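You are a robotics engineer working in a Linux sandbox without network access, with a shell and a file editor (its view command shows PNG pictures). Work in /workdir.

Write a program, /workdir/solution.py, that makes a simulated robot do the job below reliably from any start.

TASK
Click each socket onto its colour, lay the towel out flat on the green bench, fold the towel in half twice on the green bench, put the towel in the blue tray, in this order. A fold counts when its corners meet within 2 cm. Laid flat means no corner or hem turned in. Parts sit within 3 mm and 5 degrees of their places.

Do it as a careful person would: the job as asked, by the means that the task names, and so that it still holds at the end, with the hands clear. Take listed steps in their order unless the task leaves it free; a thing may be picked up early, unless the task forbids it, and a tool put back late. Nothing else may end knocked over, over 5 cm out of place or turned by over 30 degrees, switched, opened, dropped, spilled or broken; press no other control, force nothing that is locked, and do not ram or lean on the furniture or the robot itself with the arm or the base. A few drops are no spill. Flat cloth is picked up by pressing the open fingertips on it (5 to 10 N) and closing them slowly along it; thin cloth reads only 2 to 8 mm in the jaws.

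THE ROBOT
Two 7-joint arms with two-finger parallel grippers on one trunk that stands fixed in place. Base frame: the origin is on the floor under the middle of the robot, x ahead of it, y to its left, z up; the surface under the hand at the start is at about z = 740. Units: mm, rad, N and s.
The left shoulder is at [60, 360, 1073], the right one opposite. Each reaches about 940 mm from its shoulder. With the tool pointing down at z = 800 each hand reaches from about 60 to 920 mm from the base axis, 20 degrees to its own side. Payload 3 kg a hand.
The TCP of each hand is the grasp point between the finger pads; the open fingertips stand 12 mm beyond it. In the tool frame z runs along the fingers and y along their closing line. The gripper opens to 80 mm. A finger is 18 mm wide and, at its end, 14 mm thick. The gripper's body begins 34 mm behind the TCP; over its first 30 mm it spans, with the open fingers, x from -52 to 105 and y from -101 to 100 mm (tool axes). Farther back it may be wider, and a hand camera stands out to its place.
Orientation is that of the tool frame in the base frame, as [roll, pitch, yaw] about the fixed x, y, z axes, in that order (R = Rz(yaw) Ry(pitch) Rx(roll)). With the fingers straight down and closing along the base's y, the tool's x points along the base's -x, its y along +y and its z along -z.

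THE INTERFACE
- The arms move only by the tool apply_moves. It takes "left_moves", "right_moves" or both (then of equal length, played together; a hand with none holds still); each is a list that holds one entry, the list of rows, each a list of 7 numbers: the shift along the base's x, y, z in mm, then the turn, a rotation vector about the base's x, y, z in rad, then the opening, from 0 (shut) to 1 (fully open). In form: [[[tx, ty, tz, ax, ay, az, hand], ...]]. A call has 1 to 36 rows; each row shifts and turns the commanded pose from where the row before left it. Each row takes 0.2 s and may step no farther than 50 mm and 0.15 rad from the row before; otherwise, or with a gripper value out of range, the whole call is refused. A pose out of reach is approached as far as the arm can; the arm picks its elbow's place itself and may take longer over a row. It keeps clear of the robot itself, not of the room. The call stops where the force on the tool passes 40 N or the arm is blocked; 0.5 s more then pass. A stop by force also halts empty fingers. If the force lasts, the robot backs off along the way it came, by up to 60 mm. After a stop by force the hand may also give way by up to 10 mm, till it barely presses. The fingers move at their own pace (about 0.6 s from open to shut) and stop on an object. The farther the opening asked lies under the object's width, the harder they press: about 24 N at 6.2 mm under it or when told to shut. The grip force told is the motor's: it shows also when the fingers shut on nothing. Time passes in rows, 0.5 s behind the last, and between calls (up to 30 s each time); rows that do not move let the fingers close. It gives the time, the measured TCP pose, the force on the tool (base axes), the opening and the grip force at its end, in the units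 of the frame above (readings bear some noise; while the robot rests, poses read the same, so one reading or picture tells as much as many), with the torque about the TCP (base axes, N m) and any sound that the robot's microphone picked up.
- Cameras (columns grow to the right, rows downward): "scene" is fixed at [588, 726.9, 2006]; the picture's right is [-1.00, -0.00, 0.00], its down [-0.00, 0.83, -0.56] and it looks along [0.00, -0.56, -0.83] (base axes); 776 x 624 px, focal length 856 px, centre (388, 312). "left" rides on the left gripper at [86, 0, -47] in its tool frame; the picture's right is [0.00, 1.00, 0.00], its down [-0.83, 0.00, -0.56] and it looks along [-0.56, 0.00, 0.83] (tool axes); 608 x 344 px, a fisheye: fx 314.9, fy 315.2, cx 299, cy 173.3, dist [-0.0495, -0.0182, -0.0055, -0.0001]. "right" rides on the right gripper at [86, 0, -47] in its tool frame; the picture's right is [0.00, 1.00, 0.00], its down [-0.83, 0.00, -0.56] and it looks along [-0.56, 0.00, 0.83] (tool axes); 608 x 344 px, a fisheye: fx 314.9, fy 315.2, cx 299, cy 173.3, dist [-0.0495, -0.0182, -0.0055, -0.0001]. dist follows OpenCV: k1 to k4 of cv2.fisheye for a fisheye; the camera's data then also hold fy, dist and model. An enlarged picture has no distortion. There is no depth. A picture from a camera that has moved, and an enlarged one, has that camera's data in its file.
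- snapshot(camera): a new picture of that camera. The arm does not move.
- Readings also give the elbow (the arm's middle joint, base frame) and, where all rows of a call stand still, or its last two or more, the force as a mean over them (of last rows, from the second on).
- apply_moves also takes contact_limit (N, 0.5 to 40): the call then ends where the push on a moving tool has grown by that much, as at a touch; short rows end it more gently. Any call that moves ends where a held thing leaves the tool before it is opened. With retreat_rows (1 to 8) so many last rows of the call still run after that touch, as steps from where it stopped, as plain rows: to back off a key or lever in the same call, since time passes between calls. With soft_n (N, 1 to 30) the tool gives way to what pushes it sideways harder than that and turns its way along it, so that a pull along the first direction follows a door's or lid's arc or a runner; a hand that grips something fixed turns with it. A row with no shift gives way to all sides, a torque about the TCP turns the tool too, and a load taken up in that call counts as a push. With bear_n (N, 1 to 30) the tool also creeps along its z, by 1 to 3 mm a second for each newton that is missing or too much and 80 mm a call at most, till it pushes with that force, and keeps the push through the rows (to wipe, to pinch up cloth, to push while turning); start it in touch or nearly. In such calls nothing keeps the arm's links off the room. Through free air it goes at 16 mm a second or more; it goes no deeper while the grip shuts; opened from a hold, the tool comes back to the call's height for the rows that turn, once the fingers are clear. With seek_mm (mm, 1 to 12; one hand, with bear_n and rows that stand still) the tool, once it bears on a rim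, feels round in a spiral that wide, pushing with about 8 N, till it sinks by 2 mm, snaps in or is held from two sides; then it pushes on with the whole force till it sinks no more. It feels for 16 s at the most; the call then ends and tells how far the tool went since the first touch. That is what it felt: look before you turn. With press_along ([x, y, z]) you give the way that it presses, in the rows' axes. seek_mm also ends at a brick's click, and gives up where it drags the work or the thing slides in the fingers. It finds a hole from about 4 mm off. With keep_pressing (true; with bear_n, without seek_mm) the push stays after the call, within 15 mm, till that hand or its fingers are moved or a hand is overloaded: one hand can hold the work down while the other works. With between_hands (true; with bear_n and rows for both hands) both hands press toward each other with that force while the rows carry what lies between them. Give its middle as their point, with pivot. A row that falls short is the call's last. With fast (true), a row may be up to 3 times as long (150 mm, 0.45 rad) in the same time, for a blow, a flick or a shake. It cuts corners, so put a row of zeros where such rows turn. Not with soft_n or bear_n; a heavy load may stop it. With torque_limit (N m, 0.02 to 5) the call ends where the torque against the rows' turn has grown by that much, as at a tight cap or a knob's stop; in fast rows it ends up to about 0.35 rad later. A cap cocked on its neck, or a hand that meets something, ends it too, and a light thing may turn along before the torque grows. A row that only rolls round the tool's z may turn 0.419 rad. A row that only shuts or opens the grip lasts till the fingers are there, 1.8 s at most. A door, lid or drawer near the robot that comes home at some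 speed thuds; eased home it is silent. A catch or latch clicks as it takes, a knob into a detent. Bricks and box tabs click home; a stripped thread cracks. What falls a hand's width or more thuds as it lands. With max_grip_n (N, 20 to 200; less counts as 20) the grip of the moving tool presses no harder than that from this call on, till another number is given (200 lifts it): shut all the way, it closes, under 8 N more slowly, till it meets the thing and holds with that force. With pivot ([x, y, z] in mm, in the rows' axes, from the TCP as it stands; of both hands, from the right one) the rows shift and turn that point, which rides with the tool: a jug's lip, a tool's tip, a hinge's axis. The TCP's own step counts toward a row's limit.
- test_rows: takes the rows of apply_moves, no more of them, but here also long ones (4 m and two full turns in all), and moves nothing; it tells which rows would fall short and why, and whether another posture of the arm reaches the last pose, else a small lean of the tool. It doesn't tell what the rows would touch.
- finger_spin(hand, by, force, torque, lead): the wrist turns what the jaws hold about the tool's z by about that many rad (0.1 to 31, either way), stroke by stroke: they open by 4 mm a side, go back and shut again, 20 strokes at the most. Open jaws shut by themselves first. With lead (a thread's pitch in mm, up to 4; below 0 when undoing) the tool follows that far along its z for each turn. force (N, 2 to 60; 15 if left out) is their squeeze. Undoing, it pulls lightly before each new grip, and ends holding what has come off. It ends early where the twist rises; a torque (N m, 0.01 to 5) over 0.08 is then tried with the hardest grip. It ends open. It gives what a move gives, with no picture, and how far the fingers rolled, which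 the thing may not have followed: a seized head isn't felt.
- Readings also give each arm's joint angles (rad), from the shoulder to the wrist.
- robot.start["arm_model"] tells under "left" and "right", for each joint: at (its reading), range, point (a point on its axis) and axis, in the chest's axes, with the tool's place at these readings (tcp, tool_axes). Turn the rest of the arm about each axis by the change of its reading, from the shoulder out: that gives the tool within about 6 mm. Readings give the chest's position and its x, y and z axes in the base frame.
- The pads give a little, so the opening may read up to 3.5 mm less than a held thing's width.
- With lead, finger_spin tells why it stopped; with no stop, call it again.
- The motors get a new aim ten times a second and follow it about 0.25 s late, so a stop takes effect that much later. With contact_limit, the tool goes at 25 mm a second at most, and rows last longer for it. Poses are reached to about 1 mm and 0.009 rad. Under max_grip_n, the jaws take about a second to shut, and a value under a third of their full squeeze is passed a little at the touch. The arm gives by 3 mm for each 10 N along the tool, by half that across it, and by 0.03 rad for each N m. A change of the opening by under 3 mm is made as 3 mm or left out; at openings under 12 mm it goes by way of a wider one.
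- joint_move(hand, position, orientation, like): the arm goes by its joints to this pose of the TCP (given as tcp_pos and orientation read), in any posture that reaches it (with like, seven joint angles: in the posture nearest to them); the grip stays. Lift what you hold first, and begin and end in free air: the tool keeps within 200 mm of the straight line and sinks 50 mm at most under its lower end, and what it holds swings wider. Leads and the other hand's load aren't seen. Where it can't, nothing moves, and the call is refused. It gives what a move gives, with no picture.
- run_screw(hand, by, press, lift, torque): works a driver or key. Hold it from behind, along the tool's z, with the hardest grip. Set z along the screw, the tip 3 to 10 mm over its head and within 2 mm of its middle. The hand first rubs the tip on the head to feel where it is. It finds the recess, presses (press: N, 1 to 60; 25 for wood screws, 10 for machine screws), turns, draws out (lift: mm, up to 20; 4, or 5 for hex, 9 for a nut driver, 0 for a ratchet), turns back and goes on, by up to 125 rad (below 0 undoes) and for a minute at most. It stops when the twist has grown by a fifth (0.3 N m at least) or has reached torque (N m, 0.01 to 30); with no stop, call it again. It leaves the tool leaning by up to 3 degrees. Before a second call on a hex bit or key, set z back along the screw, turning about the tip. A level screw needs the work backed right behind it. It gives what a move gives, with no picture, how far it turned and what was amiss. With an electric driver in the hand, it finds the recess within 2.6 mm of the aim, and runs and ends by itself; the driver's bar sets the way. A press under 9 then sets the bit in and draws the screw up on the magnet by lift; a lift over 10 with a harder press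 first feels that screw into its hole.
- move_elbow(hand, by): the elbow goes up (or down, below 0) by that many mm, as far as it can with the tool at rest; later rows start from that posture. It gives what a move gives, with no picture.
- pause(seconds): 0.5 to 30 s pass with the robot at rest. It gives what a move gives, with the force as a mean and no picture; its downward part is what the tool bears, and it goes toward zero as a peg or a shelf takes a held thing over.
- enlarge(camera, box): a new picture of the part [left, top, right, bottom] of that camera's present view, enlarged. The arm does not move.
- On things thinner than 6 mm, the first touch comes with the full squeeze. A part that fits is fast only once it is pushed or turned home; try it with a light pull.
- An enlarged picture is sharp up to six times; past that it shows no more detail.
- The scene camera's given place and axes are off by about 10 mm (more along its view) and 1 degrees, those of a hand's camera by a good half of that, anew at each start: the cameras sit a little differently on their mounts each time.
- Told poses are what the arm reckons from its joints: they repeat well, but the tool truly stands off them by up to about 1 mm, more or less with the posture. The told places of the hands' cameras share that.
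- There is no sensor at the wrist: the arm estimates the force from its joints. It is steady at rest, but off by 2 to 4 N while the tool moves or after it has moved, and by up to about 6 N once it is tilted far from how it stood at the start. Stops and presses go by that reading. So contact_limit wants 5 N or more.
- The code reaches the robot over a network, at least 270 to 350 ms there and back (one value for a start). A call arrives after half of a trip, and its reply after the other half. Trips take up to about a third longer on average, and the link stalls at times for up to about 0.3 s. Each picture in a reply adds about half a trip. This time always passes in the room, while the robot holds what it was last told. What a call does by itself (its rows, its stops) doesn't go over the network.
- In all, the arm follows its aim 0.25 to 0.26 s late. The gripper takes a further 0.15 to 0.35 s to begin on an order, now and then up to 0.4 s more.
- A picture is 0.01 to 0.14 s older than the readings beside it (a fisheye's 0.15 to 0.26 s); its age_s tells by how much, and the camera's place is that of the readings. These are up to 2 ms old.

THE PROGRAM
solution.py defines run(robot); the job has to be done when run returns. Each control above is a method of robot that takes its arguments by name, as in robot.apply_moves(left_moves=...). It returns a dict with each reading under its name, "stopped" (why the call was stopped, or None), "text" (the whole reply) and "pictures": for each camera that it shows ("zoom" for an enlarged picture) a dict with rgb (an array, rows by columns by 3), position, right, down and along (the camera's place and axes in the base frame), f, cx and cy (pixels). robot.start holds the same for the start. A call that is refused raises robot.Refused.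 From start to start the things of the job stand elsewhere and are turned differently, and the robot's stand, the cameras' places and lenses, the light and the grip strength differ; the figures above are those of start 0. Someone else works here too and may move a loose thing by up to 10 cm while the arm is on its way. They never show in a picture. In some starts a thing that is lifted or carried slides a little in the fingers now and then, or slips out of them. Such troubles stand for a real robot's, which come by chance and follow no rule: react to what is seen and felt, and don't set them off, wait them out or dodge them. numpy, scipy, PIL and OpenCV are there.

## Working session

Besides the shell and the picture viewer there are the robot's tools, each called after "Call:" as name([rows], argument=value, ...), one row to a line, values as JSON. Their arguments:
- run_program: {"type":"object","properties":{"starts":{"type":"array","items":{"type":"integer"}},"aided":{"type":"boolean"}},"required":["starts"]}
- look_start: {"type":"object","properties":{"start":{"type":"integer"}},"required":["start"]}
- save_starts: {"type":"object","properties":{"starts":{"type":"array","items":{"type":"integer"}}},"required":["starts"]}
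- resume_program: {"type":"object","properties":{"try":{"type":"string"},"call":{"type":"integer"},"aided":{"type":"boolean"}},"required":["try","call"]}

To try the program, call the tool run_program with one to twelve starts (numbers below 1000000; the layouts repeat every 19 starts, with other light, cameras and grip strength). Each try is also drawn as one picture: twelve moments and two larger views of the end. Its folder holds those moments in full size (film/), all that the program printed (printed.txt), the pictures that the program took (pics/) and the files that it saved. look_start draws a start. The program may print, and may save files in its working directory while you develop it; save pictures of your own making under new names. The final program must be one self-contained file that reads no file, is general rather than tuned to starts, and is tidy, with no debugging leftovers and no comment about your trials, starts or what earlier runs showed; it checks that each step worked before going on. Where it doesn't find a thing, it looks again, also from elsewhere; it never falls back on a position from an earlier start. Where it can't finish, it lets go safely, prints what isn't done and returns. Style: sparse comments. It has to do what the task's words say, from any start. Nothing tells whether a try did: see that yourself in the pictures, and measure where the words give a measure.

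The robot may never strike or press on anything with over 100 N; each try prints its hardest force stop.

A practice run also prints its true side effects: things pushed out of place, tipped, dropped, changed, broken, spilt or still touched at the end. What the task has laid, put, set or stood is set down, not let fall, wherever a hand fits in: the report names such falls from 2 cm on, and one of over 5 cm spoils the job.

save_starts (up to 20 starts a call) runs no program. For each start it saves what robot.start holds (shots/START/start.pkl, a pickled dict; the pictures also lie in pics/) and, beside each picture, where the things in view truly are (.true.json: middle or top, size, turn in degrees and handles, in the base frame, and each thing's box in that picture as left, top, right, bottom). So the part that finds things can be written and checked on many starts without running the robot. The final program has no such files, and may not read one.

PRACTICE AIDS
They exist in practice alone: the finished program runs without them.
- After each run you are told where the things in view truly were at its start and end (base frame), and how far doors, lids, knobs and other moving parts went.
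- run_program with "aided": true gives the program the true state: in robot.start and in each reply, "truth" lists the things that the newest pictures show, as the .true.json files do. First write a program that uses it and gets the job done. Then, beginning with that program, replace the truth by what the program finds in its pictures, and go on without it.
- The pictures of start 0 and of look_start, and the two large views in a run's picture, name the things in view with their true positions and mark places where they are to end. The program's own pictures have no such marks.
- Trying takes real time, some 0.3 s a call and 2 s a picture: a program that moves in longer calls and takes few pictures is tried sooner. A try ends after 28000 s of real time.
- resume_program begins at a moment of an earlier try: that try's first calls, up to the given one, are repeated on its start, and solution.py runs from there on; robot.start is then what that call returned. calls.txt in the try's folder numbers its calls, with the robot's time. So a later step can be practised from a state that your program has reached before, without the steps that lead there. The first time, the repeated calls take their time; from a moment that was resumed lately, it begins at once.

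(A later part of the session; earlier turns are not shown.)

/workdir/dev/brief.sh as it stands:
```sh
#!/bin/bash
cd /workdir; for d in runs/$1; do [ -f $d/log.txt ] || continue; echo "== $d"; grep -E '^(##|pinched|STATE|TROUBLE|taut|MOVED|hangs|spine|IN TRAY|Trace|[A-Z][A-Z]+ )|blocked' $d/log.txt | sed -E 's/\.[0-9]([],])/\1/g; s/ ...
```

Call:
run_program(starts=[0,1,2,3,5,6,7,8,10,12,14,18], aided=true)

```text
start 0: the program ran to its end; ended at 789 s after 337 calls; force stops 1, the hardest at 40 N; side effects: none; picture: runs/042_start0/film.png
truly, at the start (base frame, mm): socket rail middle [511.0, 109.0, 763.0], turned 93.0 degrees; banded socket middle [442.0, 174.0, 768.0], turned 19.0 degrees; banded socket middle [523.0, 249.0, 768.0], turned -172.0 degrees; banded socket middle [349.0, 233.0, 768.0], turned 80.0 degrees; banded socket middle [554.0, 168.0, 768.0], turned 155.0 degrees; banded socket middle [617.0, 246.0, 768.0], turned 58.0 degrees; banded socket middle [310.0, 221.0, 768.0], turned -10.0 degrees; banded socket middle [373.0, 178.0, 768.0], turned -160.0 degrees; banded socket middle [299.0, 295.0, 754.0], turned -175.0 degrees; towel middle [445.0, -216.0, 759.0], its own corners [[482.0, -239.0, 741.0], [529.0, -127.0, 743.0], [366.0, -178.0, 741.0], [393.0, -355.0, 748.0]], 29% lying open; green bench top [670.0, -160.0, 740.0], turned -90.0 degrees; towel tray top [487.0, -468.0, 744.0], turned -84.0 degrees; socket board middle [467.0, 175.0, 746.0], turned -90.0 degrees; blue tray middle [487.0, -468.0, 755.0], turned -84.0 degrees
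truly, at the end (base frame, mm): socket rail middle [511.0, 109.0, 763.0], turned 93.0 degrees; banded socket middle [442.0, 174.0, 768.0], turned 19.0 degrees; banded socket middle [523.0, 249.0, 768.0], turned -172.0 degrees; banded socket middle [349.0, 233.0, 768.0], turned 80.0 degrees; banded socket middle [554.0, 168.0, 768.0], turned 155.0 degrees; banded socket middle [617.0, 246.0, 768.0], turned 58.0 degrees; banded socket middle [310.0, 221.0, 768.0], turned -10.0 degrees; banded socket middle [373.0, 178.0, 768.0], turned -160.0 degrees; banded socket middle [299.0, 295.0, 754.0], turned -175.0 degrees; towel middle [485.0, -153.0, 748.0], its own corners [[532.0, -36.0, 741.0], [477.0, -114.0, 741.0], [453.0, -109.0, 741.0], [508.0, -32.0, 758.0]], 28% lying open; green bench top [670.0, -160.0, 740.0], turned -90.0 degrees; towel tray top [487.0, -466.0, 744.0], turned -84.0 degrees; blue tray middle [487.0, -466.0, 755.0], turned -84.0 degrees
the second fold is not neat
the second fold is not neat

start 1: the program ran to its end; ended at 665 s after 282 calls; force stops 0; side effects: none; picture: runs/042_start1/film.png
truly, at the start (base frame, mm): socket rail middle [508.0, 73.0, 763.0], turned 87.0 degrees; banded socket middle [380.0, 153.0, 768.0], turned -46.0 degrees; banded socket middle [473.0, 164.0, 768.0], turned 34.0 degrees; banded socket middle [287.0, 255.0, 749.0], turned 16.0 degrees; banded socket middle [486.0, 235.0, 768.0], turned -100.0 degrees; banded socket middle [599.0, 256.0, 768.0], turned 48.0 degrees; banded socket middle [328.0, 136.0, 768.0], turned -19.0 degrees; banded socket middle [560.0, 173.0, 768.0], turned 158.0 degrees; banded socket middle [427.0, 160.0, 768.0], turned -8.0 degrees; towel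 middle [481.0, -207.0, 759.0], its own corners [[507.0, -233.0, 741.0], [554.0, -121.0, 746.0], [446.0, -127.0, 741.0], [407.0, -338.0, 754.0]], 30% lying open; green bench top [670.0, -160.0, 740.0], turned -90.0 degrees; towel tray top [443.0, -479.0, 744.0], turned -102.0 degrees; socket board middle [461.0, 155.0, 746.0], turned -82.0 degrees; blue tray middle [443.0, -479.0, 755.0], turned -102.0 degrees
truly, at the end (base frame, mm): socket rail middle [508.0, 73.0, 763.0], turned 87.0 degrees; banded socket middle [380.0, 153.0, 768.0], turned -46.0 degrees; banded socket middle [473.0, 164.0, 768.0], turned 34.0 degrees; banded socket middle [287.0, 255.0, 749.0], turned 16.0 degrees; banded socket middle [486.0, 235.0, 768.0], turned -100.0 degrees; banded socket middle [599.0, 256.0, 768.0], turned 48.0 degrees; banded socket middle [328.0, 136.0, 768.0], turned -19.0 degrees; banded socket middle [560.0, 173.0, 768.0], turned 158.0 degrees; banded socket middle [427.0, 160.0, 768.0], turned -8.0 degrees; towel middle [494.0, -189.0, 747.0], its own corners [[510.0, -57.0, 741.0], [490.0, -88.0, 741.0], [494.0, -101.0, 741.0], [536.0, -76.0, 741.0]], 29% lying open; green bench top [670.0, -160.0, 740.0], turned -90.0 degrees; towel tray top [441.0, -479.0, 744.0], turned -102.0 degrees; blue tray middle [441.0, -479.0, 755.0], turned -102.0 degrees
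the second fold is not neat
the second fold is not neat

start 2: the program ran to its end; ended at 341 s after 146 calls; force stops 1, the hardest at 40 N; side effects: none; picture: runs/042_start2/film.png
truly, at the start (base frame, mm): socket rail middle [572.0, 67.0, 762.0], turned -97.0 degrees; banded socket middle [508.0, 159.0, 768.0], turned -169.0 degrees; banded socket middle [552.0, 249.0, 768.0], turned 40.0 degrees; banded socket middle [368.0, 245.0, 768.0], turned -154.0 degrees; banded socket middle [513.0, 227.0, 768.0], turned 58.0 degrees; banded socket middle [471.0, 163.0, 768.0], turned -65.0 degrees; banded socket middle [306.0, 188.0, 768.0], turned -114.0 degrees; banded socket middle [423.0, 287.0, 753.0], turned -1.0 degrees; banded socket middle [363.0, 138.0, 768.0], turned 154.0 degrees; towel middle [466.0, -168.0, 760.0], its own corners [[490.0, -194.0, 741.0], [544.0, -95.0, 750.0], [424.0, -86.0, 741.0], [405.0, -312.0, 769.0]], 28% lying open; green bench top [670.0, -160.0, 740.0], turned -90.0 degrees; towel tray top [447.0, -415.0, 744.0], turned -91.0 degrees; socket board middle [469.0, 167.0, 746.0], turned -91.0 degrees; blue tray middle [447.0, -415.0, 755.0], turned -91.0 degrees
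truly, at the end (base frame, mm): socket rail middle [572.0, 67.0, 762.0], turned -97.0 degrees; banded socket middle [508.0, 159.0, 768.0], turned -169.0 degrees; banded socket middle [552.0, 249.0, 768.0], turned 40.0 degrees; banded socket middle [368.0, 245.0, 768.0], turned -154.0 degrees; banded socket middle [513.0, 227.0, 768.0], turned 58.0 degrees; banded socket middle [471.0, 163.0, 768.0], turned -65.0 degrees; banded socket middle [306.0, 188.0, 768.0], turned -114.0 degrees; banded socket middle [423.0, 287.0, 753.0], turned -1.0 degrees; banded socket middle [363.0, 138.0, 768.0], turned 154.0 degrees; towel middle [438.0, -403.0, 748.0], its own corners [[524.0, -310.0, 747.0], [511.0, -310.0, 760.0], [528.0, -315.0, 745.0], [524.0, -309.0, 745.0]], 26% lying open; green bench top [670.0, -160.0, 740.0], turned -90.0 degrees; towel tray top [443.0, -415.0, 744.0], turned -91.0 degrees; blue tray middle [443.0, -415.0, 755.0], turned -91.0 degrees

start 3: the program ran to its end; ended at 461 s after 196 calls; force stops 0; side effects: none; picture: runs/042_start3/film.png
truly, at the start (base frame, mm): socket rail middle [465.0, 112.0, 763.0], turned -90.0 degrees; banded socket middle [504.0, 254.0, 768.0], turned 75.0 degrees; banded socket middle [570.0, 194.0, 768.0], turned 88.0 degrees; banded socket middle [275.0, 211.0, 749.0], turned 67.0 degrees; banded socket middle [442.0, 228.0, 768.0], turned -1.0 degrees; banded socket middle [480.0, 220.0, 768.0], turned -88.0 degrees; banded socket middle [409.0, 185.0, 768.0], turned -11.0 degrees; banded socket middle [311.0, 254.0, 768.0], turned -117.0 degrees; banded socket middle [373.0, 244.0, 768.0], turned 21.0 degrees; towel middle [434.0, -137.0, 765.0], its own corners [[455.0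, -172.0, 741.0], [519.0, -80.0, 745.0], [405.0, -52.0, 741.0], [366.0, -241.0, 741.0]], 21% lying open; green bench top [670.0, -160.0, 740.0], turned -90.0 degrees; towel tray top [505.0, -515.0, 744.0], turned -94.0 degrees; socket board middle [465.0, 170.0, 746.0], turned -90.0 degrees; blue tray middle [505.0, -515.0, 755.0], turned -94.0 degrees
truly, at the end (base frame, mm): socket rail middle [465.0, 112.0, 763.0], turned -90.0 degrees; banded socket middle [504.0, 254.0, 768.0], turned 75.0 degrees; banded socket middle [570.0, 194.0, 768.0], turned 88.0 degrees; banded socket middle [275.0, 211.0, 749.0], turned 67.0 degrees; banded socket middle [442.0, 228.0, 768.0], turned -1.0 degrees; banded socket middle [480.0, 220.0, 768.0], turned -88.0 degrees; banded socket middle [409.0, 185.0, 768.0], turned -11.0 degrees; banded socket middle [311.0, 254.0, 768.0], turned -117.0 degrees; banded socket middle [373.0, 244.0, 768.0], turned 21.0 degrees; towel middle [501.0, -506.0, 747.0], its own corners [[588.0, -418.0, 745.0], [581.0, -412.0, 751.0], [583.0, -414.0, 747.0], [584.0, -411.0, 745.0]], 26% lying open; green bench top [670.0, -160.0, 740.0], turned -90.0 degrees; towel tray top [503.0, -515.0, 744.0], turned -94.0 degrees; blue tray middle [503.0, -515.0, 755.0], turned -94.0 degrees

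start 5: the program ran to its end; ended at 968 s after 389 calls; force stops 0; side effects: none; picture: runs/042_start5/film.png
truly, at the start (base frame, mm): socket rail middle [563.0, 154.0, 763.0], turned -88.0 degrees; banded socket middle [596.0, 278.0, 768.0], turned 176.0 degrees; banded socket middle [690.0, 291.0, 768.0], turned -16.0 degrees; banded socket middle [503.0, 270.0, 768.0], turned 81.0 degrees; banded socket middle [467.0, 295.0, 768.0], turned 74.0 degrees; banded socket middle [700.0, 237.0, 768.0], turned -88.0 degrees; banded socket middle [634.0, 303.0, 768.0], turned 150.0 degrees; banded socket middle [543.0, 342.0, 753.0], turned 11.0 degrees; banded socket middle [407.0, 219.0, 768.0], turned 136.0 degrees; towel middle [517.0, -169.0, 763.0], its own corners [[542.0, -186.0, 741.0], [588.0, -84.0, 743.0], [474.0, -122.0, 741.0], [471.0, -293.0, 741.0]], 22% lying open; green bench top [770.0, -110.0, 740.0], turned -90.0 degrees; towel tray top [606.0, -496.0, 744.0], turned -111.0 degrees; socket board middle [561.0, 212.0, 746.0], turned -88.0 degrees
truly, at the end (base frame, mm): socket rail middle [563.0, 154.0, 763.0], turned -88.0 degrees; banded socket middle [596.0, 278.0, 768.0], turned 176.0 degrees; banded socket middle [690.0, 291.0, 768.0], turned -16.0 degrees; banded socket middle [503.0, 270.0, 768.0], turned 81.0 degrees; banded socket middle [467.0, 295.0, 768.0], turned 74.0 degrees; banded socket middle [700.0, 237.0, 768.0], turned -88.0 degrees; banded socket middle [634.0, 303.0, 768.0], turned 150.0 degrees; banded socket middle [543.0, 342.0, 753.0], turned 11.0 degrees; banded socket middle [407.0, 219.0, 768.0], turned 136.0 degrees; towel middle [515.0, -112.0, 749.0], its own corners [[514.0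, -47.0, 741.0], [502.0, -43.0, 741.0], [533.0, 22.0, 741.0], [563.0, 0.0, 741.0]], 28% lying open; green bench top [770.0, -110.0, 740.0], turned -90.0 degrees; towel tray top [606.0, -494.0, 744.0], turned -111.0 degrees; blue tray middle [606.0, -494.0, 755.0], turned -111.0 degrees
the second fold is not neat
the second fold is not neat

start 6: the program ran to its end; ended at 664 s after 274 calls; force stops 0; side effects: none; picture: runs/042_start6/film.png
truly, at the start (base frame, mm): socket rail middle [539.0, 119.0, 760.0], turned 92.0 degrees; banded socket middle [453.0, 232.0, 768.0], turned -76.0 degrees; banded socket middle [642.0, 242.0, 768.0], turned -127.0 degrees; banded socket middle [362.0, 258.0, 768.0], turned -24.0 degrees; banded socket middle [535.0, 288.0, 768.0], turned -90.0 degrees; banded socket middle [594.0, 240.0, 768.0], turned -142.0 degrees; banded socket middle [412.0, 258.0, 768.0], turned 71.0 degrees; banded socket middle [542.0, 236.0, 768.0], turned 123.0 degrees; banded socket middle [665.0, 353.0, 754.0], turned -168.0 degrees; towel middle [516.0, -120.0, 760.0], its own corners [[540.0, -144.0, 741.0], [595.0, -45.0, 749.0], [485.0, -46.0, 741.0], [437.0, -253.0, 742.0]], 27% lying open; green bench top [720.0, -110.0, 740.0], turned -90.0 degrees; towel tray top [485.0, -439.0, 744.0], turned -94.0 degrees; socket board middle [515.0, 220.0, 746.0], turned -90.0 degrees
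truly, at the end (base frame, mm): socket rail middle [539.0, 119.0, 760.0], turned 92.0 degrees; banded socket middle [453.0, 232.0, 768.0], turned -76.0 degrees; banded socket middle [642.0, 242.0, 768.0], turned -127.0 degrees; banded socket middle [362.0, 258.0, 768.0], turned -24.0 degrees; banded socket middle [535.0, 288.0, 768.0], turned -90.0 degrees; banded socket middle [594.0, 240.0, 768.0], turned -142.0 degrees; banded socket middle [412.0, 258.0, 768.0], turned 71.0 degrees; banded socket middle [542.0, 236.0, 768.0], turned 123.0 degrees; banded socket middle [665.0, 353.0, 754.0], turned -168.0 degrees; towel middle [490.0, -137.0, 747.0], its own corners [[492.0, -70.0, 741.0], [524.0, -74.0, 741.0], [504.0, -7.0, 741.0], [443.0, -23.0, 748.0]], 28% lying open; green bench top [720.0, -110.0, 740.0], turned -90.0 degrees; towel tray top [486.0, -440.0, 744.0], turned -93.0 degrees; blue tray middle [486.0, -440.0, 755.0], turned -93.0 degrees
the second fold is not neat
the second fold is not neat

start 7: the program ran to its end; ended at 515 s after 225 calls; force stops 0; side effects: none; picture: runs/042_start7/film.png
truly, at the start (base frame, mm): socket rail middle [557.0, 156.0, 763.0], turned -97.0 degrees; banded socket middle [556.0, 210.0, 768.0], turned 107.0 degrees; banded socket middle [682.0, 209.0, 768.0], turned -20.0 degrees; banded socket middle [636.0, 276.0, 768.0], turned 40.0 degrees; banded socket middle [676.0, 288.0, 768.0], turned -67.0 degrees; banded socket middle [722.0, 249.0, 768.0], turned -139.0 degrees; banded socket middle [627.0, 209.0, 768.0], turned -10.0 degrees; banded socket middle [399.0, 252.0, 768.0], turned -150.0 degrees; banded socket middle [548.0, 288.0, 768.0], turned 127.0 degrees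; towel middle [534.0, -50.0, 761.0], its own corners [[547.0, -87.0, 741.0], [635.0, -8.0, 742.0], [557.0, 22.0, 741.0], [451.0, -161.0, 743.0]], 21% lying open; green bench top [770.0, -110.0, 740.0], turned -90.0 degrees; towel tray top [578.0, -475.0, 744.0], turned -117.0 degrees; socket board middle [565.0, 214.0, 746.0], turned -97.0 degrees; blue tray middle [578.0, -475.0, 755.0], turned -117.0 degrees
truly, at the end (base frame, mm): socket rail middle [557.0, 156.0, 763.0], turned -97.0 degrees; banded socket middle [556.0, 210.0, 768.0], turned 107.0 degrees; banded socket middle [682.0, 209.0, 768.0], turned -20.0 degrees; banded socket middle [636.0, 276.0, 768.0], turned 40.0 degrees; banded socket middle [676.0, 288.0, 768.0], turned -67.0 degrees; banded socket middle [722.0, 249.0, 768.0], turned -139.0 degrees; banded socket middle [627.0, 209.0, 768.0], turned -10.0 degrees; banded socket middle [399.0, 252.0, 768.0], turned -150.0 degrees; banded socket middle [548.0, 288.0, 768.0], turned 127.0 degrees; towel middle [572.0, -481.0, 748.0], its own corners [[685.0, -428.0, 748.0], [663.0, -436.0, 748.0], [683.0, -436.0, 752.0], [688.0, -434.0, 745.0]], 26% lying open; green bench top [770.0, -110.0, 740.0], turned -90.0 degrees; towel tray top [575.0, -475.0, 744.0], turned -117.0 degrees; blue tray middle [575.0, -475.0, 755.0], turned -117.0 degrees

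start 8: the program ran to its end; ended at 540 s after 229 calls; force stops 0; side effects: none; picture: runs/042_start8/film.png
truly, at the start (base frame, mm): socket rail middle [530.0, 171.0, 763.0], turned -86.0 degrees; banded socket middle [654.0, 311.0, 768.0], turned -67.0 degrees; banded socket middle [584.0, 243.0, 768.0], turned -169.0 degrees; banded socket middle [455.0, 341.0, 749.0], turned 173.0 degrees; banded socket middle [523.0, 311.0, 768.0], turned 80.0 degrees; banded socket middle [414.0, 241.0, 768.0], turned -178.0 degrees; banded socket middle [468.0, 245.0, 768.0], turned -106.0 degrees; banded socket middle [537.0, 247.0, 768.0], turned -105.0 degrees; banded socket middle [363.0, 229.0, 768.0], turned 33.0 degrees; towel middle [508.0, -52.0, 761.0], its own corners [[525.0, -86.0, 741.0], [611.0, -30.0, 751.0], [531.0, 43.0, 741.0], [410.0, -160.0, 741.0]], 25% lying open; green bench top [720.0, -110.0, 740.0], turned -90.0 degrees; towel tray top [496.0, -450.0, 744.0], turned -96.0 degrees; socket board middle [526.0, 229.0, 746.0], turned -86.0 degrees; blue tray middle [496.0, -450.0, 755.0], turned -96.0 degrees
truly, at the end (base frame, mm): socket rail middle [530.0, 171.0, 763.0], turned -86.0 degrees; banded socket middle [654.0, 311.0, 768.0], turned -67.0 degrees; banded socket middle [584.0, 243.0, 768.0], turned -169.0 degrees; banded socket middle [455.0, 341.0, 749.0], turned 173.0 degrees; banded socket middle [523.0, 311.0, 768.0], turned 80.0 degrees; banded socket middle [414.0, 241.0, 768.0], turned -178.0 degrees; banded socket middle [468.0, 245.0, 768.0], turned -106.0 degrees; banded socket middle [537.0, 247.0, 768.0], turned -105.0 degrees; banded socket middle [363.0, 229.0, 768.0], turned 33.0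 degrees; towel middle [495.0, -463.0, 748.0], its own corners [[587.0, -385.0, 756.0], [581.0, -369.0, 754.0], [581.0, -372.0, 749.0], [588.0, -384.0, 752.0]], 26% lying open; green bench top [720.0, -110.0, 740.0], turned -90.0 degrees; towel tray top [495.0, -451.0, 744.0], turned -96.0 degrees; blue tray middle [495.0, -451.0, 755.0], turned -96.0 degrees

start 10: the program ran to its end; ended at 903 s after 341 calls; force stops 1, the hardest at 40 N; side effects: none; picture: runs/042_start10/film.png
truly, at the start (base frame, mm): socket rail middle [585.0, 119.0, 762.0], turned 104.0 degrees; banded socket middle [357.0, 291.0, 768.0], turned -106.0 degrees; banded socket middle [535.0, 331.0, 748.0], turned 3.0 degrees; banded socket middle [334.0, 171.0, 768.0], turned 68.0 degrees; banded socket middle [480.0, 212.0, 768.0], turned 19.0 degrees; banded socket middle [460.0, 274.0, 768.0], turned -36.0 degrees; banded socket middle [376.0, 211.0, 768.0], turned 78.0 degrees; banded socket middle [518.0, 234.0, 768.0], turned -88.0 degrees; banded socket middle [397.0, 279.0, 768.0], turned -88.0 degrees; towel middle [466.0, -118.0, 761.0], its own corners [[490.0, -144.0, 741.0], [544.0, -45.0, 749.0], [430.0, -41.0, 741.0], [397.0, -253.0, 758.0]], 28% lying open; green bench top [670.0, -110.0, 740.0], turned -90.0 degrees; towel tray top [431.0, -357.0, 744.0], turned -87.0 degrees; socket board middle [458.0, 212.0, 746.0], turned -88.0 degrees; blue tray middle [431.0, -357.0, 755.0], turned -87.0 degrees
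truly, at the end (base frame, mm): socket rail middle [585.0, 119.0, 762.0], turned 104.0 degrees; banded socket middle [357.0, 291.0, 768.0], turned -106.0 degrees; banded socket middle [535.0, 331.0, 748.0], turned 3.0 degrees; banded socket middle [334.0, 171.0, 768.0], turned 68.0 degrees; banded socket middle [480.0, 212.0, 768.0], turned 19.0 degrees; banded socket middle [460.0, 274.0, 768.0], turned -36.0 degrees; banded socket middle [376.0, 211.0, 768.0], turned 78.0 degrees; banded socket middle [518.0, 234.0, 768.0], turned -88.0 degrees; banded socket middle [397.0, 279.0, 768.0], turned -88.0 degrees; towel middle [553.0, -154.0, 745.0], its own corners [[368.0, -179.0, 747.0], [647.0, -354.0, 758.0], [755.0, -35.0, 744.0], [407.0, 13.0, 763.0]], 68% lying open; green bench top [670.0, -110.0, 740.0], turned -90.0 degrees; towel tray top [435.0, -355.0, 744.0], turned -87.0 degrees; blue tray middle [435.0, -355.0, 755.0], turned -87.0 degrees
the towel would not lie flat

start 12: the program ran to its end; ended at 938 s after 379 calls; force stops 0; side effects: none; picture: runs/042_start12/film.png
truly, at the start (base frame, mm): socket rail middle [565.0, 262.0, 763.0], turned -90.0 degrees; banded socket middle [462.0, 336.0, 768.0], turned 36.0 degrees; banded socket middle [661.0, 420.0, 756.0], turned 141.0 degrees; banded socket middle [523.0, 403.0, 768.0], turned -17.0 degrees; banded socket middle [564.0, 388.0, 768.0], turned 135.0 degrees; banded socket middle [674.0, 348.0, 768.0], turned -11.0 degrees; banded socket middle [501.0, 340.0, 768.0], turned 178.0 degrees; banded socket middle [592.0, 338.0, 768.0], turned 162.0 degrees; banded socket middle [474.0, 450.0, 754.0], turned 6.0 degrees; towel middle [560.0, 15.0, 761.0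], its own corners [[579.0, -23.0, 741.0], [658.0, 60.0, 743.0], [544.0, 85.0, 741.0], [452.0, -111.0, 741.0]], 29% lying open; green bench top [770.0, -10.0, 740.0], turned -90.0 degrees; towel tray top [566.0, -374.0, 744.0], turned -56.0 degrees; socket board middle [565.0, 320.0, 746.0], turned -90.0 degrees; blue tray middle [566.0, -374.0, 755.0], turned -56.0 degrees
truly, at the end (base frame, mm): socket rail middle [565.0, 262.0, 763.0], turned -90.0 degrees; banded socket middle [462.0, 336.0, 768.0], turned 36.0 degrees; banded socket middle [661.0, 420.0, 756.0], turned 141.0 degrees; banded socket middle [523.0, 403.0, 768.0], turned -17.0 degrees; banded socket middle [564.0, 388.0, 768.0], turned 135.0 degrees; banded socket middle [674.0, 348.0, 768.0], turned -11.0 degrees; banded socket middle [501.0, 340.0, 768.0], turned 178.0 degrees; banded socket middle [592.0, 338.0, 768.0], turned 162.0 degrees; banded socket middle [474.0, 450.0, 754.0], turned 6.0 degrees; towel middle [510.0, 1.0, 748.0], its own corners [[535.0, 136.0, 744.0], [566.0, 109.0, 746.0], [505.0, 67.0, 741.0], [487.0, 80.0, 741.0]], 29% lying open; green bench top [770.0, -10.0, 740.0], turned -90.0 degrees; towel tray top [566.0, -373.0, 744.0], turned -56.0 degrees; blue tray middle [566.0, -373.0, 755.0], turned -56.0 degrees; socket board middle [565.0, 320.0, 746.0], turned -90.0 degrees
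the first fold is not neat
the second fold is not neat

start 14: the program ran to its end; ended at 386 s after 176 calls; force stops 1, the hardest at 40 N; side effects: none; picture: runs/042_start14/film.png
truly, at the start (base frame, mm): socket rail middle [480.0, 125.0, 763.0], turned -90.0 degrees; banded socket middle [557.0, 181.0, 768.0], turned -86.0 degrees; banded socket middle [536.0, 243.0, 768.0], turned 33.0 degrees; banded socket middle [326.0, 215.0, 768.0], turned 79.0 degrees; banded socket middle [420.0, 231.0, 768.0], turned 112.0 degrees; banded socket middle [619.0, 203.0, 768.0], turned -90.0 degrees; banded socket middle [483.0, 207.0, 768.0], turned -166.0 degrees; banded socket middle [622.0, 254.0, 768.0], turned -24.0 degrees; banded socket middle [375.0, 197.0, 768.0], turned -107.0 degrees; towel middle [420.0, -139.0, 760.0], its own corners [[458.0, -167.0, 741.0], [490.0, -46.0, 741.0], [372.0, -78.0, 751.0], [394.0, -301.0, 741.0]], 31% lying open; green bench top [670.0, -160.0, 740.0], turned -90.0 degrees; towel tray top [475.0, -482.0, 744.0], turned -86.0 degrees; socket board middle [479.0, 183.0, 746.0], turned -90.0 degrees
truly, at the end (base frame, mm): socket rail middle [480.0, 125.0, 763.0], turned -90.0 degrees; banded socket middle [557.0, 181.0, 768.0], turned -86.0 degrees; banded socket middle [536.0, 243.0, 768.0], turned 33.0 degrees; banded socket middle [326.0, 215.0, 768.0], turned 79.0 degrees; banded socket middle [420.0, 231.0, 768.0], turned 112.0 degrees; banded socket middle [619.0, 203.0, 768.0], turned -90.0 degrees; banded socket middle [483.0, 207.0, 768.0], turned -166.0 degrees; banded socket middle [622.0, 254.0, 768.0], turned -24.0 degrees; banded socket middle [375.0, 197.0, 768.0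], turned -107.0 degrees; towel middle [464.0, -477.0, 748.0], its own corners [[535.0, -375.0, 745.0], [532.0, -381.0, 765.0], [529.0, -366.0, 752.0], [526.0, -367.0, 747.0]], 27% lying open; green bench top [670.0, -160.0, 740.0], turned -90.0 degrees; towel tray top [477.0, -481.0, 744.0], turned -86.0 degrees; blue tray middle [477.0, -481.0, 755.0], turned -86.0 degrees

start 18: the program ran to its end; ended at 376 s after 161 calls; force stops 0; side effects: none; picture: runs/042_start18/film.png
truly, at the start (base frame, mm): socket rail middle [465.0, 112.0, 763.0], turned -90.0 degrees; banded socket middle [562.0, 190.0, 768.0], turned 138.0 degrees; banded socket middle [630.0, 241.0, 768.0], turned 126.0 degrees; banded socket middle [315.0, 293.0, 749.0], turned -174.0 degrees; banded socket middle [342.0, 187.0, 768.0], turned 13.0 degrees; banded socket middle [517.0, 233.0, 768.0], turned -4.0 degrees; banded socket middle [390.0, 168.0, 768.0], turned -128.0 degrees; banded socket middle [486.0, 181.0, 768.0], turned 46.0 degrees; banded socket middle [428.0, 246.0, 768.0], turned -94.0 degrees; towel middle [517.0, -145.0, 762.0], its own corners [[541.0, -165.0, 741.0], [615.0, -61.0, 741.0], [519.0, -64.0, 742.0], [458.0, -274.0, 747.0]], 24% lying open; green bench top [670.0, -160.0, 740.0], turned -90.0 degrees; towel tray top [496.0, -483.0, 744.0], turned -63.0 degrees; socket board middle [465.0, 170.0, 746.0], turned -90.0 degrees; blue tray middle [496.0, -483.0, 755.0], turned -63.0 degrees
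truly, at the end (base frame, mm): socket rail middle [465.0, 112.0, 763.0], turned -90.0 degrees; banded socket middle [562.0, 190.0, 768.0], turned 138.0 degrees; banded socket middle [630.0, 241.0, 768.0], turned 126.0 degrees; banded socket middle [315.0, 293.0, 749.0], turned -174.0 degrees; banded socket middle [342.0, 187.0, 768.0], turned 13.0 degrees; banded socket middle [517.0, 233.0, 768.0], turned -4.0 degrees; banded socket middle [390.0, 168.0, 768.0], turned -128.0 degrees; banded socket middle [486.0, 181.0, 768.0], turned 46.0 degrees; banded socket middle [428.0, 246.0, 768.0], turned -94.0 degrees; towel middle [486.0, -497.0, 747.0], its own corners [[495.0, -372.0, 747.0], [496.0, -369.0, 751.0], [514.0, -378.0, 750.0], [506.0, -373.0, 746.0]], 27% lying open; green bench top [670.0, -160.0, 740.0], turned -90.0 degrees; towel tray top [495.0, -485.0, 744.0], turned -63.0 degrees; blue tray middle [495.0, -485.0, 755.0], turned -63.0 degrees
```

```bash
cd /workdir
for d in runs/042*; do echo "== $d"; grep -E -B1 -A30 '## fold 1' $d/log.txt | grep -E '^(## fold|pinched|hangs|STATE|TROUBLE|spine|IN TRAY|END|MOVED)' >/dev/null; grep -E '^(## fold|pinched|hangs|STATE|TROUBLE|spine|IN TRAY|END|MOVED|## spread|## by)' $d/log.txt | awk '/## spread|## by/{f=0} /## fold/{f=1} f' | sed -E 's/\.[0-9]([],])/\1/g; s/, /,/g; s/v0[0-9]+_fold open [0-9.]+//; s/^STATE ([0-9.]+) open [0-9.]+/S \1/' | cut -c1-125 | awk '/## fold|pinched/{printf "%s ", $0; next} {print}'; done
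```

```text
== runs/042_start0
## fold 1 pinched (2.50 3.10) hangs (2.50 3.10)  z [20,19,20,19] d [8,370,13,372,375,367]
S 0.51 z [6,1,1,1] d [6,366,8,366,370,362] [186,382,182,372] [3,5,4,5] [0,1.53,0.87,1.92]
## fold 2 pinched (2.50 4.70) hangs (2.50 4.30)  z [19,1,1,23] d [74,85,66,42,93,91]
S 0.29 z [1,2,3,1] d [99,89,58,26,77,105] [221,228,180,187] [1,44,3,5] [28,26,1,0]
TROUBLE the second fold is not neat
S 0.29 z [1,2,3,1] d [99,89,58,26,77,105] [220,226,180,188] [1,43,2,5] [28,26,1,0]
## fold 1 pinched (2.50 2.50) hangs (2.50 2.50)  z [21,20,19,29] d [13,368,30,364,372,362]
S 0.51 z [5,4,1,24] d [3,367,25,359,366,360] [188,381,185,371] [3,9,2,5] [0.71,2.76,0.58,2.62]
## fold 2 pinched (3.10 4.00) hangs (2.80 4.00)  z [21,1,1,29] d [101,22,115,41,104,120]
S 0.27 z [1,1,1,18] d [95,24,96,29,107,89] [226,182,183,189] [21,12,0,3] [8,2,0,1]
TROUBLE the second fold is not neat
END open 0.28 z [1,1,1,18] d [95,24,96,29,107,89]
== runs/042_start1
## fold 1 pinched (2.50 2.60) hangs (2.50 2.50)  z [19,20,18,20] d [375,2,372,12,375,372]
S 0.52 z [4,1,2,10] d [370,4,370,6,371,369] [190,381,190,373] [3.86,3.63,3.05,3.68] [1.16,1.16,0.88,2.77]
## fold 2 pinched (2.30 3.60) hangs (2.30 3.60)  z [1,1,20,22] d [83,107,46,47,72,116]
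S 0.28 z [1,11,1,1] d [75,105,22,50,54,115] [201,192,190,189] [2,6,2,4] [29,11,0,1]
TROUBLE the second fold is not neat
S 0.28 z [1,11,1,1] d [75,105,22,50,54,115] [200,191,190,189] [2,6,2,4] [28,11,0,1]
## fold 1 pinched (2.30 2.50) hangs (2.30 2.50)  z [22,17,19,20] d [27,370,15,371,372,370]
S 0.50 z [8,1,1,12] d [8,368,12,367,368,367] [185,379,185,372] [4,6,4,5] [0.78,3.84,0.51,1.34]
## fold 2 pinched (2.30 6.50) hangs (2.30 6.40)  z [21,1,1,22] d [52,19,38,54,69,37]
S 0.28 z [1,1,1,1] d [36,13,48,32,46,47] [202,195,185,196] [7,10,0,3] [7,7,0,1]
TROUBLE the second fold is not neat
END open 0.29 z [1,1,1,1] d [36,13,48,32,46,47]
== runs/042_start10
== runs/042_start12
## fold 1 pinched (2.60 2.40) hangs (2.40 2.40)  z [20,25,26,22] d [369,38,362,10,372,359]
S 0.50 z [1,1,17,1] d [370,16,360,10,370,360] [189,376,180,375] [5,13,2,9] [1,4,0,2]
TROUBLE the first fold is not neat
S 0.50 z [1,1,17,1] d [370,16,360,10,370,360] [189,376,182,375] [5,12,2,9] [0.98,3.91,0,2.17]
## fold 1 pinched (2.60 2.40) hangs (2.40 2.40) v101_fold open 0.09 z [21,23,25,23] d [364,13,367,30,377,354]
S 0.50 z [8,1,2,2] d [360,16,369,11,376,353] [180,380,183,375] [3,3,8,3] [0,4,0,1]
## fold 2 pinched (5.20 5.80) hangs (2.20 5.60) v110_fold open 0.09 z [19,30,9,1] d [41,86,24,90,106,78]
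S 0.28 z [4,6,1,1] d [41,74,22,73,75,84] [213,194,182,201] [6,16,2,4] [7,4,0,2]
TROUBLE the second fold is not neat
END open 0.29 z [4,6,1,1] d [41,74,22,73,75,84]
== runs/042_start14
## fold 1 pinched (2.60 2.60) hangs (2.40 2.40)  z [21,26,19,20] d [364,24,371,8,372,364]
S 0.51 z [2,20,5,1] d [365,15,371,2,369,367] [187,378,187,370] [3.77,1.99,1.57,3.96] [1.01,0.58,0.26,0.79]
## fold 2 pinched (4.30 4.10) hangs (3.80 4.10)  z [22,27,15,14] d [51,20,27,11,35,45]
S 0.26 z [1,23,6,1] d [26,19,9,20,26,23] [188,184,191,188] [5,12,2,4] [0.96,0.39,0.45,0]
spine 7.70
IN TRAY 0.26 open 0.26 z [5,25,12,6] d [21,20,6,12,14,24] [187,184,182,196] [9,4,4,4] [1.07,0.97,1,1.36] -20.36
END open 0.27 z [5,25,12,7] d [21,20,5,12,12,23]
== runs/042_start18
## fold 1 pinched (2.30 2.60) hangs (2.30 2.60)  z [20,19,19,21] d [371,7,373,19,370,374]
S 0.51 z [1,1,2,6] d [370,4,371,8,368,373] [188,378,188,374] [2.87,3.96,1.86,1.95] [0.53,1.15,1.11,0.93]
## fold 2 pinched (6.40 6.10) hangs (6.10 3.50)  z [19,19,24,24] d [13,9,41,20,22,33]
S 0.25 z [3,4,6,1] d [7,4,13,13,9,15] [191,182,189,182] [4,3,3,1] [0.49,0.42,0.48,0.76]
spine 12.50
IN TRAY 0.25 open 0.27 z [7,11,10,6] d [4,20,9,11,19,13] [183,180,185,196] [8,6,6,6] [1,4,5,1] -16.00
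END open 0.27 z [7,11,10,6] d [5,20,10,11,20,11]
== runs/042_start2
## fold 1 pinched (2.60 2.50) hangs (2.50 2.40)  z [17,23,19,19] d [23,373,14,374,370,378]
S 0.52 z [1,14,2,1] d [13,370,6,371,366,375] [188,381,189,374] [4,6,2,3] [0.67,1.83,0.34,1.93]
## fold 2 pinched (3.30 3.90) hangs (3.20 3.90)  z [18,20,22,15] d [17,34,7,15,18,32]
S 0.26 z [3,17,1,1] d [15,25,15,3,14,16] [190,187,191,188] [7,4,4,5] [0.58,0.32,0.63,0.39]
spine 8.20
IN TRAY 0.25 open 0.26 z [7,20,5,5] d [21,26,7,2,6,22] [189,181,185,183] [5,3,1,5] [0.98,2.88,2.53,1.38] -22.86
END open 0.26 z [7,20,5,5] d [18,23,7,2,6,19]
== runs/042_start3
## fold 1 pinched (2.60 2.60) hangs (2.60 2.30)  z [21,20,19,22] d [372,21,361,6,368,365]
S 0.52 z [3,9,1,1] d [363,9,366,5,363,366] [189,381,188,371] [3,5,2,4] [0,1.16,0.49,2.15]
## fold 2 pinched (4.40 5.70) hangs (4.40 5.70)  z [24,26,21,22] d [37,22,13,2,15,36]
S 0.26 z [1,8,2,1] d [25,7,3,22,20,8] [190,185,190,188] [5,3,5,5] [0.83,0,1.06,0.93]
spine 8.80
IN TRAY 0.25 open 0.26 z [5,11,7,5] d [11,4,3,8,7,6] [192,181,181,180] [6,4,1,4] [0.76,0.29,2.35,0.65] -17.00
END open 0.26 z [5,11,7,5] d [11,4,3,8,6,6]
== runs/042_start5
## fold 1 pinched (3.40 3.00) hangs (3.00 3.00)  z [20,19,20,22] d [5,373,11,368,375,366]
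S 0.51 z [4,1,1,1] d [3,366,7,362,368,360] [183,381,189,372] [3,6,7,6] [0.38,3.58,0.56,2.57]
## fold 2 pinched (2.30 4.20) hangs (2.30 4.20)  z [23,1,1,25] d [82,74,56,26,65,97]
S 0.30 z [1,1,1,6] d [95,76,57,32,59,116] [209,207,183,223] [20,25,3,7] [23,8,1,4]
TROUBLE the second fold is not neat
S 0.30 z [1,1,1,6] d [95,76,57,32,59,116] [209,208,183,222] [19,25,4,7] [23,9,1,4]
## fold 1 pinched (3.80 3.00) hangs (2.70 3.00) v102_fold open 0.08 z [19,21,20,19] d [373,30,368,11,379,363]
S 0.51 z [1,1,3,1] d [372,5,365,13,376,361] [190,378,184,374] [2,5,7,7] [1.19,1.15,0.59,2.89]
## fold 2 pinched (2.30 4.20) hangs (2.30 4.20) v111_fold open 0.08 z [1,1,21,29] d [10,89,19,84,96,79]
S 0.27 z [1,1,1,1] d [12,72,37,67,71,74] [202,188,184,197] [9,6,2,5] [4,5,1,0]
TROUBLE the second fold is not neat
END open 0.28 z [1,1,1,1] d [12,72,37,67,71,74]
== runs/042_start6
## fold 1 pinched (3.20 2.60) hangs (2.90 2.60)  z [24,23,19,19] d [368,18,373,13,373,368]
S 0.52 z [13,9,4,1] d [368,5,370,12,370,368] [187,378,191,371] [1,4,3,6] [0.38,0.74,0.59,2.26]
## fold 2 pinched (2.30 3.80) hangs (2.30 3.80)  z [26,24,1,1] d [66,88,44,85,61,129]
S 0.27 z [1,4,1,1] d [39,67,49,84,83,90] [216,189,193,191] [5,34,6,4] [4,4,1,0]
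TROUBLE the second fold is not neat
S 0.27 z [1,4,1,1] d [39,67,49,84,83,90] [216,189,193,191] [5,34,7,4] [4,5,1,0]
## fold 1 pinched (2.60 2.60) hangs (2.60 2.60)  z [20,23,19,21] d [27,363,3,373,371,365]
S 0.50 z [1,19,1,2] d [19,365,6,373,369,368] [188,377,182,372] [5,8,6,6] [1,5,1,1]
## fold 2 pinched (2.30 4.10) hangs (2.30 4.10)  z [1,30,19,1] d [63,39,66,54,69,88]
S 0.27 z [1,1,1,8] d [32,69,63,68,64,95] [189,187,189,216] [21,8,2,5] [19,3,0,4]
TROUBLE the second fold is not neat
END open 0.28 z [1,1,1,8] d [32,69,63,68,64,95]
== runs/042_start7
## fold 1 pinched (2.40 2.40) hangs (2.40 2.40)  z [21,29,21,20] d [365,20,366,13,371,360]
S 0.50 z [1,1,2,9] d [356,24,364,10,369,352] [182,379,180,373] [6,3,2,3] [0.42,1.99,1.24,0.74]
## fold 2 pinched (4.90 4.20) hangs (4.50 4.20)  z [16,30,23,24] d [18,26,35,17,21,21]
S 0.25 z [1,4,4,1] d [20,23,18,17,4,23] [189,183,188,186] [5,3,3,3] [1.16,0.28,0.73,0]
spine 13.60
IN TRAY 0.25 open 0.26 z [8,8,13,5] d [24,22,9,7,9,27] [192,182,184,191] [10,3,5,7] [1.24,1.03,3.59,0.84] -16.89
END open 0.26 z [8,8,12,5] d [23,20,8,7,9,25]
== runs/042_start8
## fold 1 pinched (2.90 2.90) hangs (2.70 2.70)  z [21,21,20,20] d [1,371,11,363,371,363]
S 0.51 z [3,2,1,10] d [1,370,13,361,369,362] [187,379,184,373] [5,3,4,8] [0.56,1.67,0.67,3.38]
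## fold 2 pinched (4.20 3.60) hangs (4.00 3.60)  z [21,17,20,33] d [8,23,18,44,29,38]
S 0.25 z [10,8,2,9] d [3,9,21,24,10,26] [189,184,188,185] [6,3,3,3] [0.39,0.38,0.61,0.79]
spine 12.30
IN TRAY 0.26 open 0.26 z [16,14,9,12] d [17,6,13,4,15,17] [190,184,181,198] [10,4,3,3] [1.74,0.59,3.42,0.99] -17.27
END open 0.26 z [16,14,9,12] d [17,5,14,4,15,16]
```

```bash
cd /workdir && ls && wc -l src/*
```

```text
dev
pics
runs
shots
solution.py
src
start0
   85 src/10_head.py
  168 src/20_view.py
  157 src/30_rail.py
  138 src/40_sockets.py
  206 src/50_arms.py
  415 src/60_socket_job.py
  125 src/70_cloth.py
   82 src/75_tray.py
  491 src/80_towel_job.py
 1867 total
```

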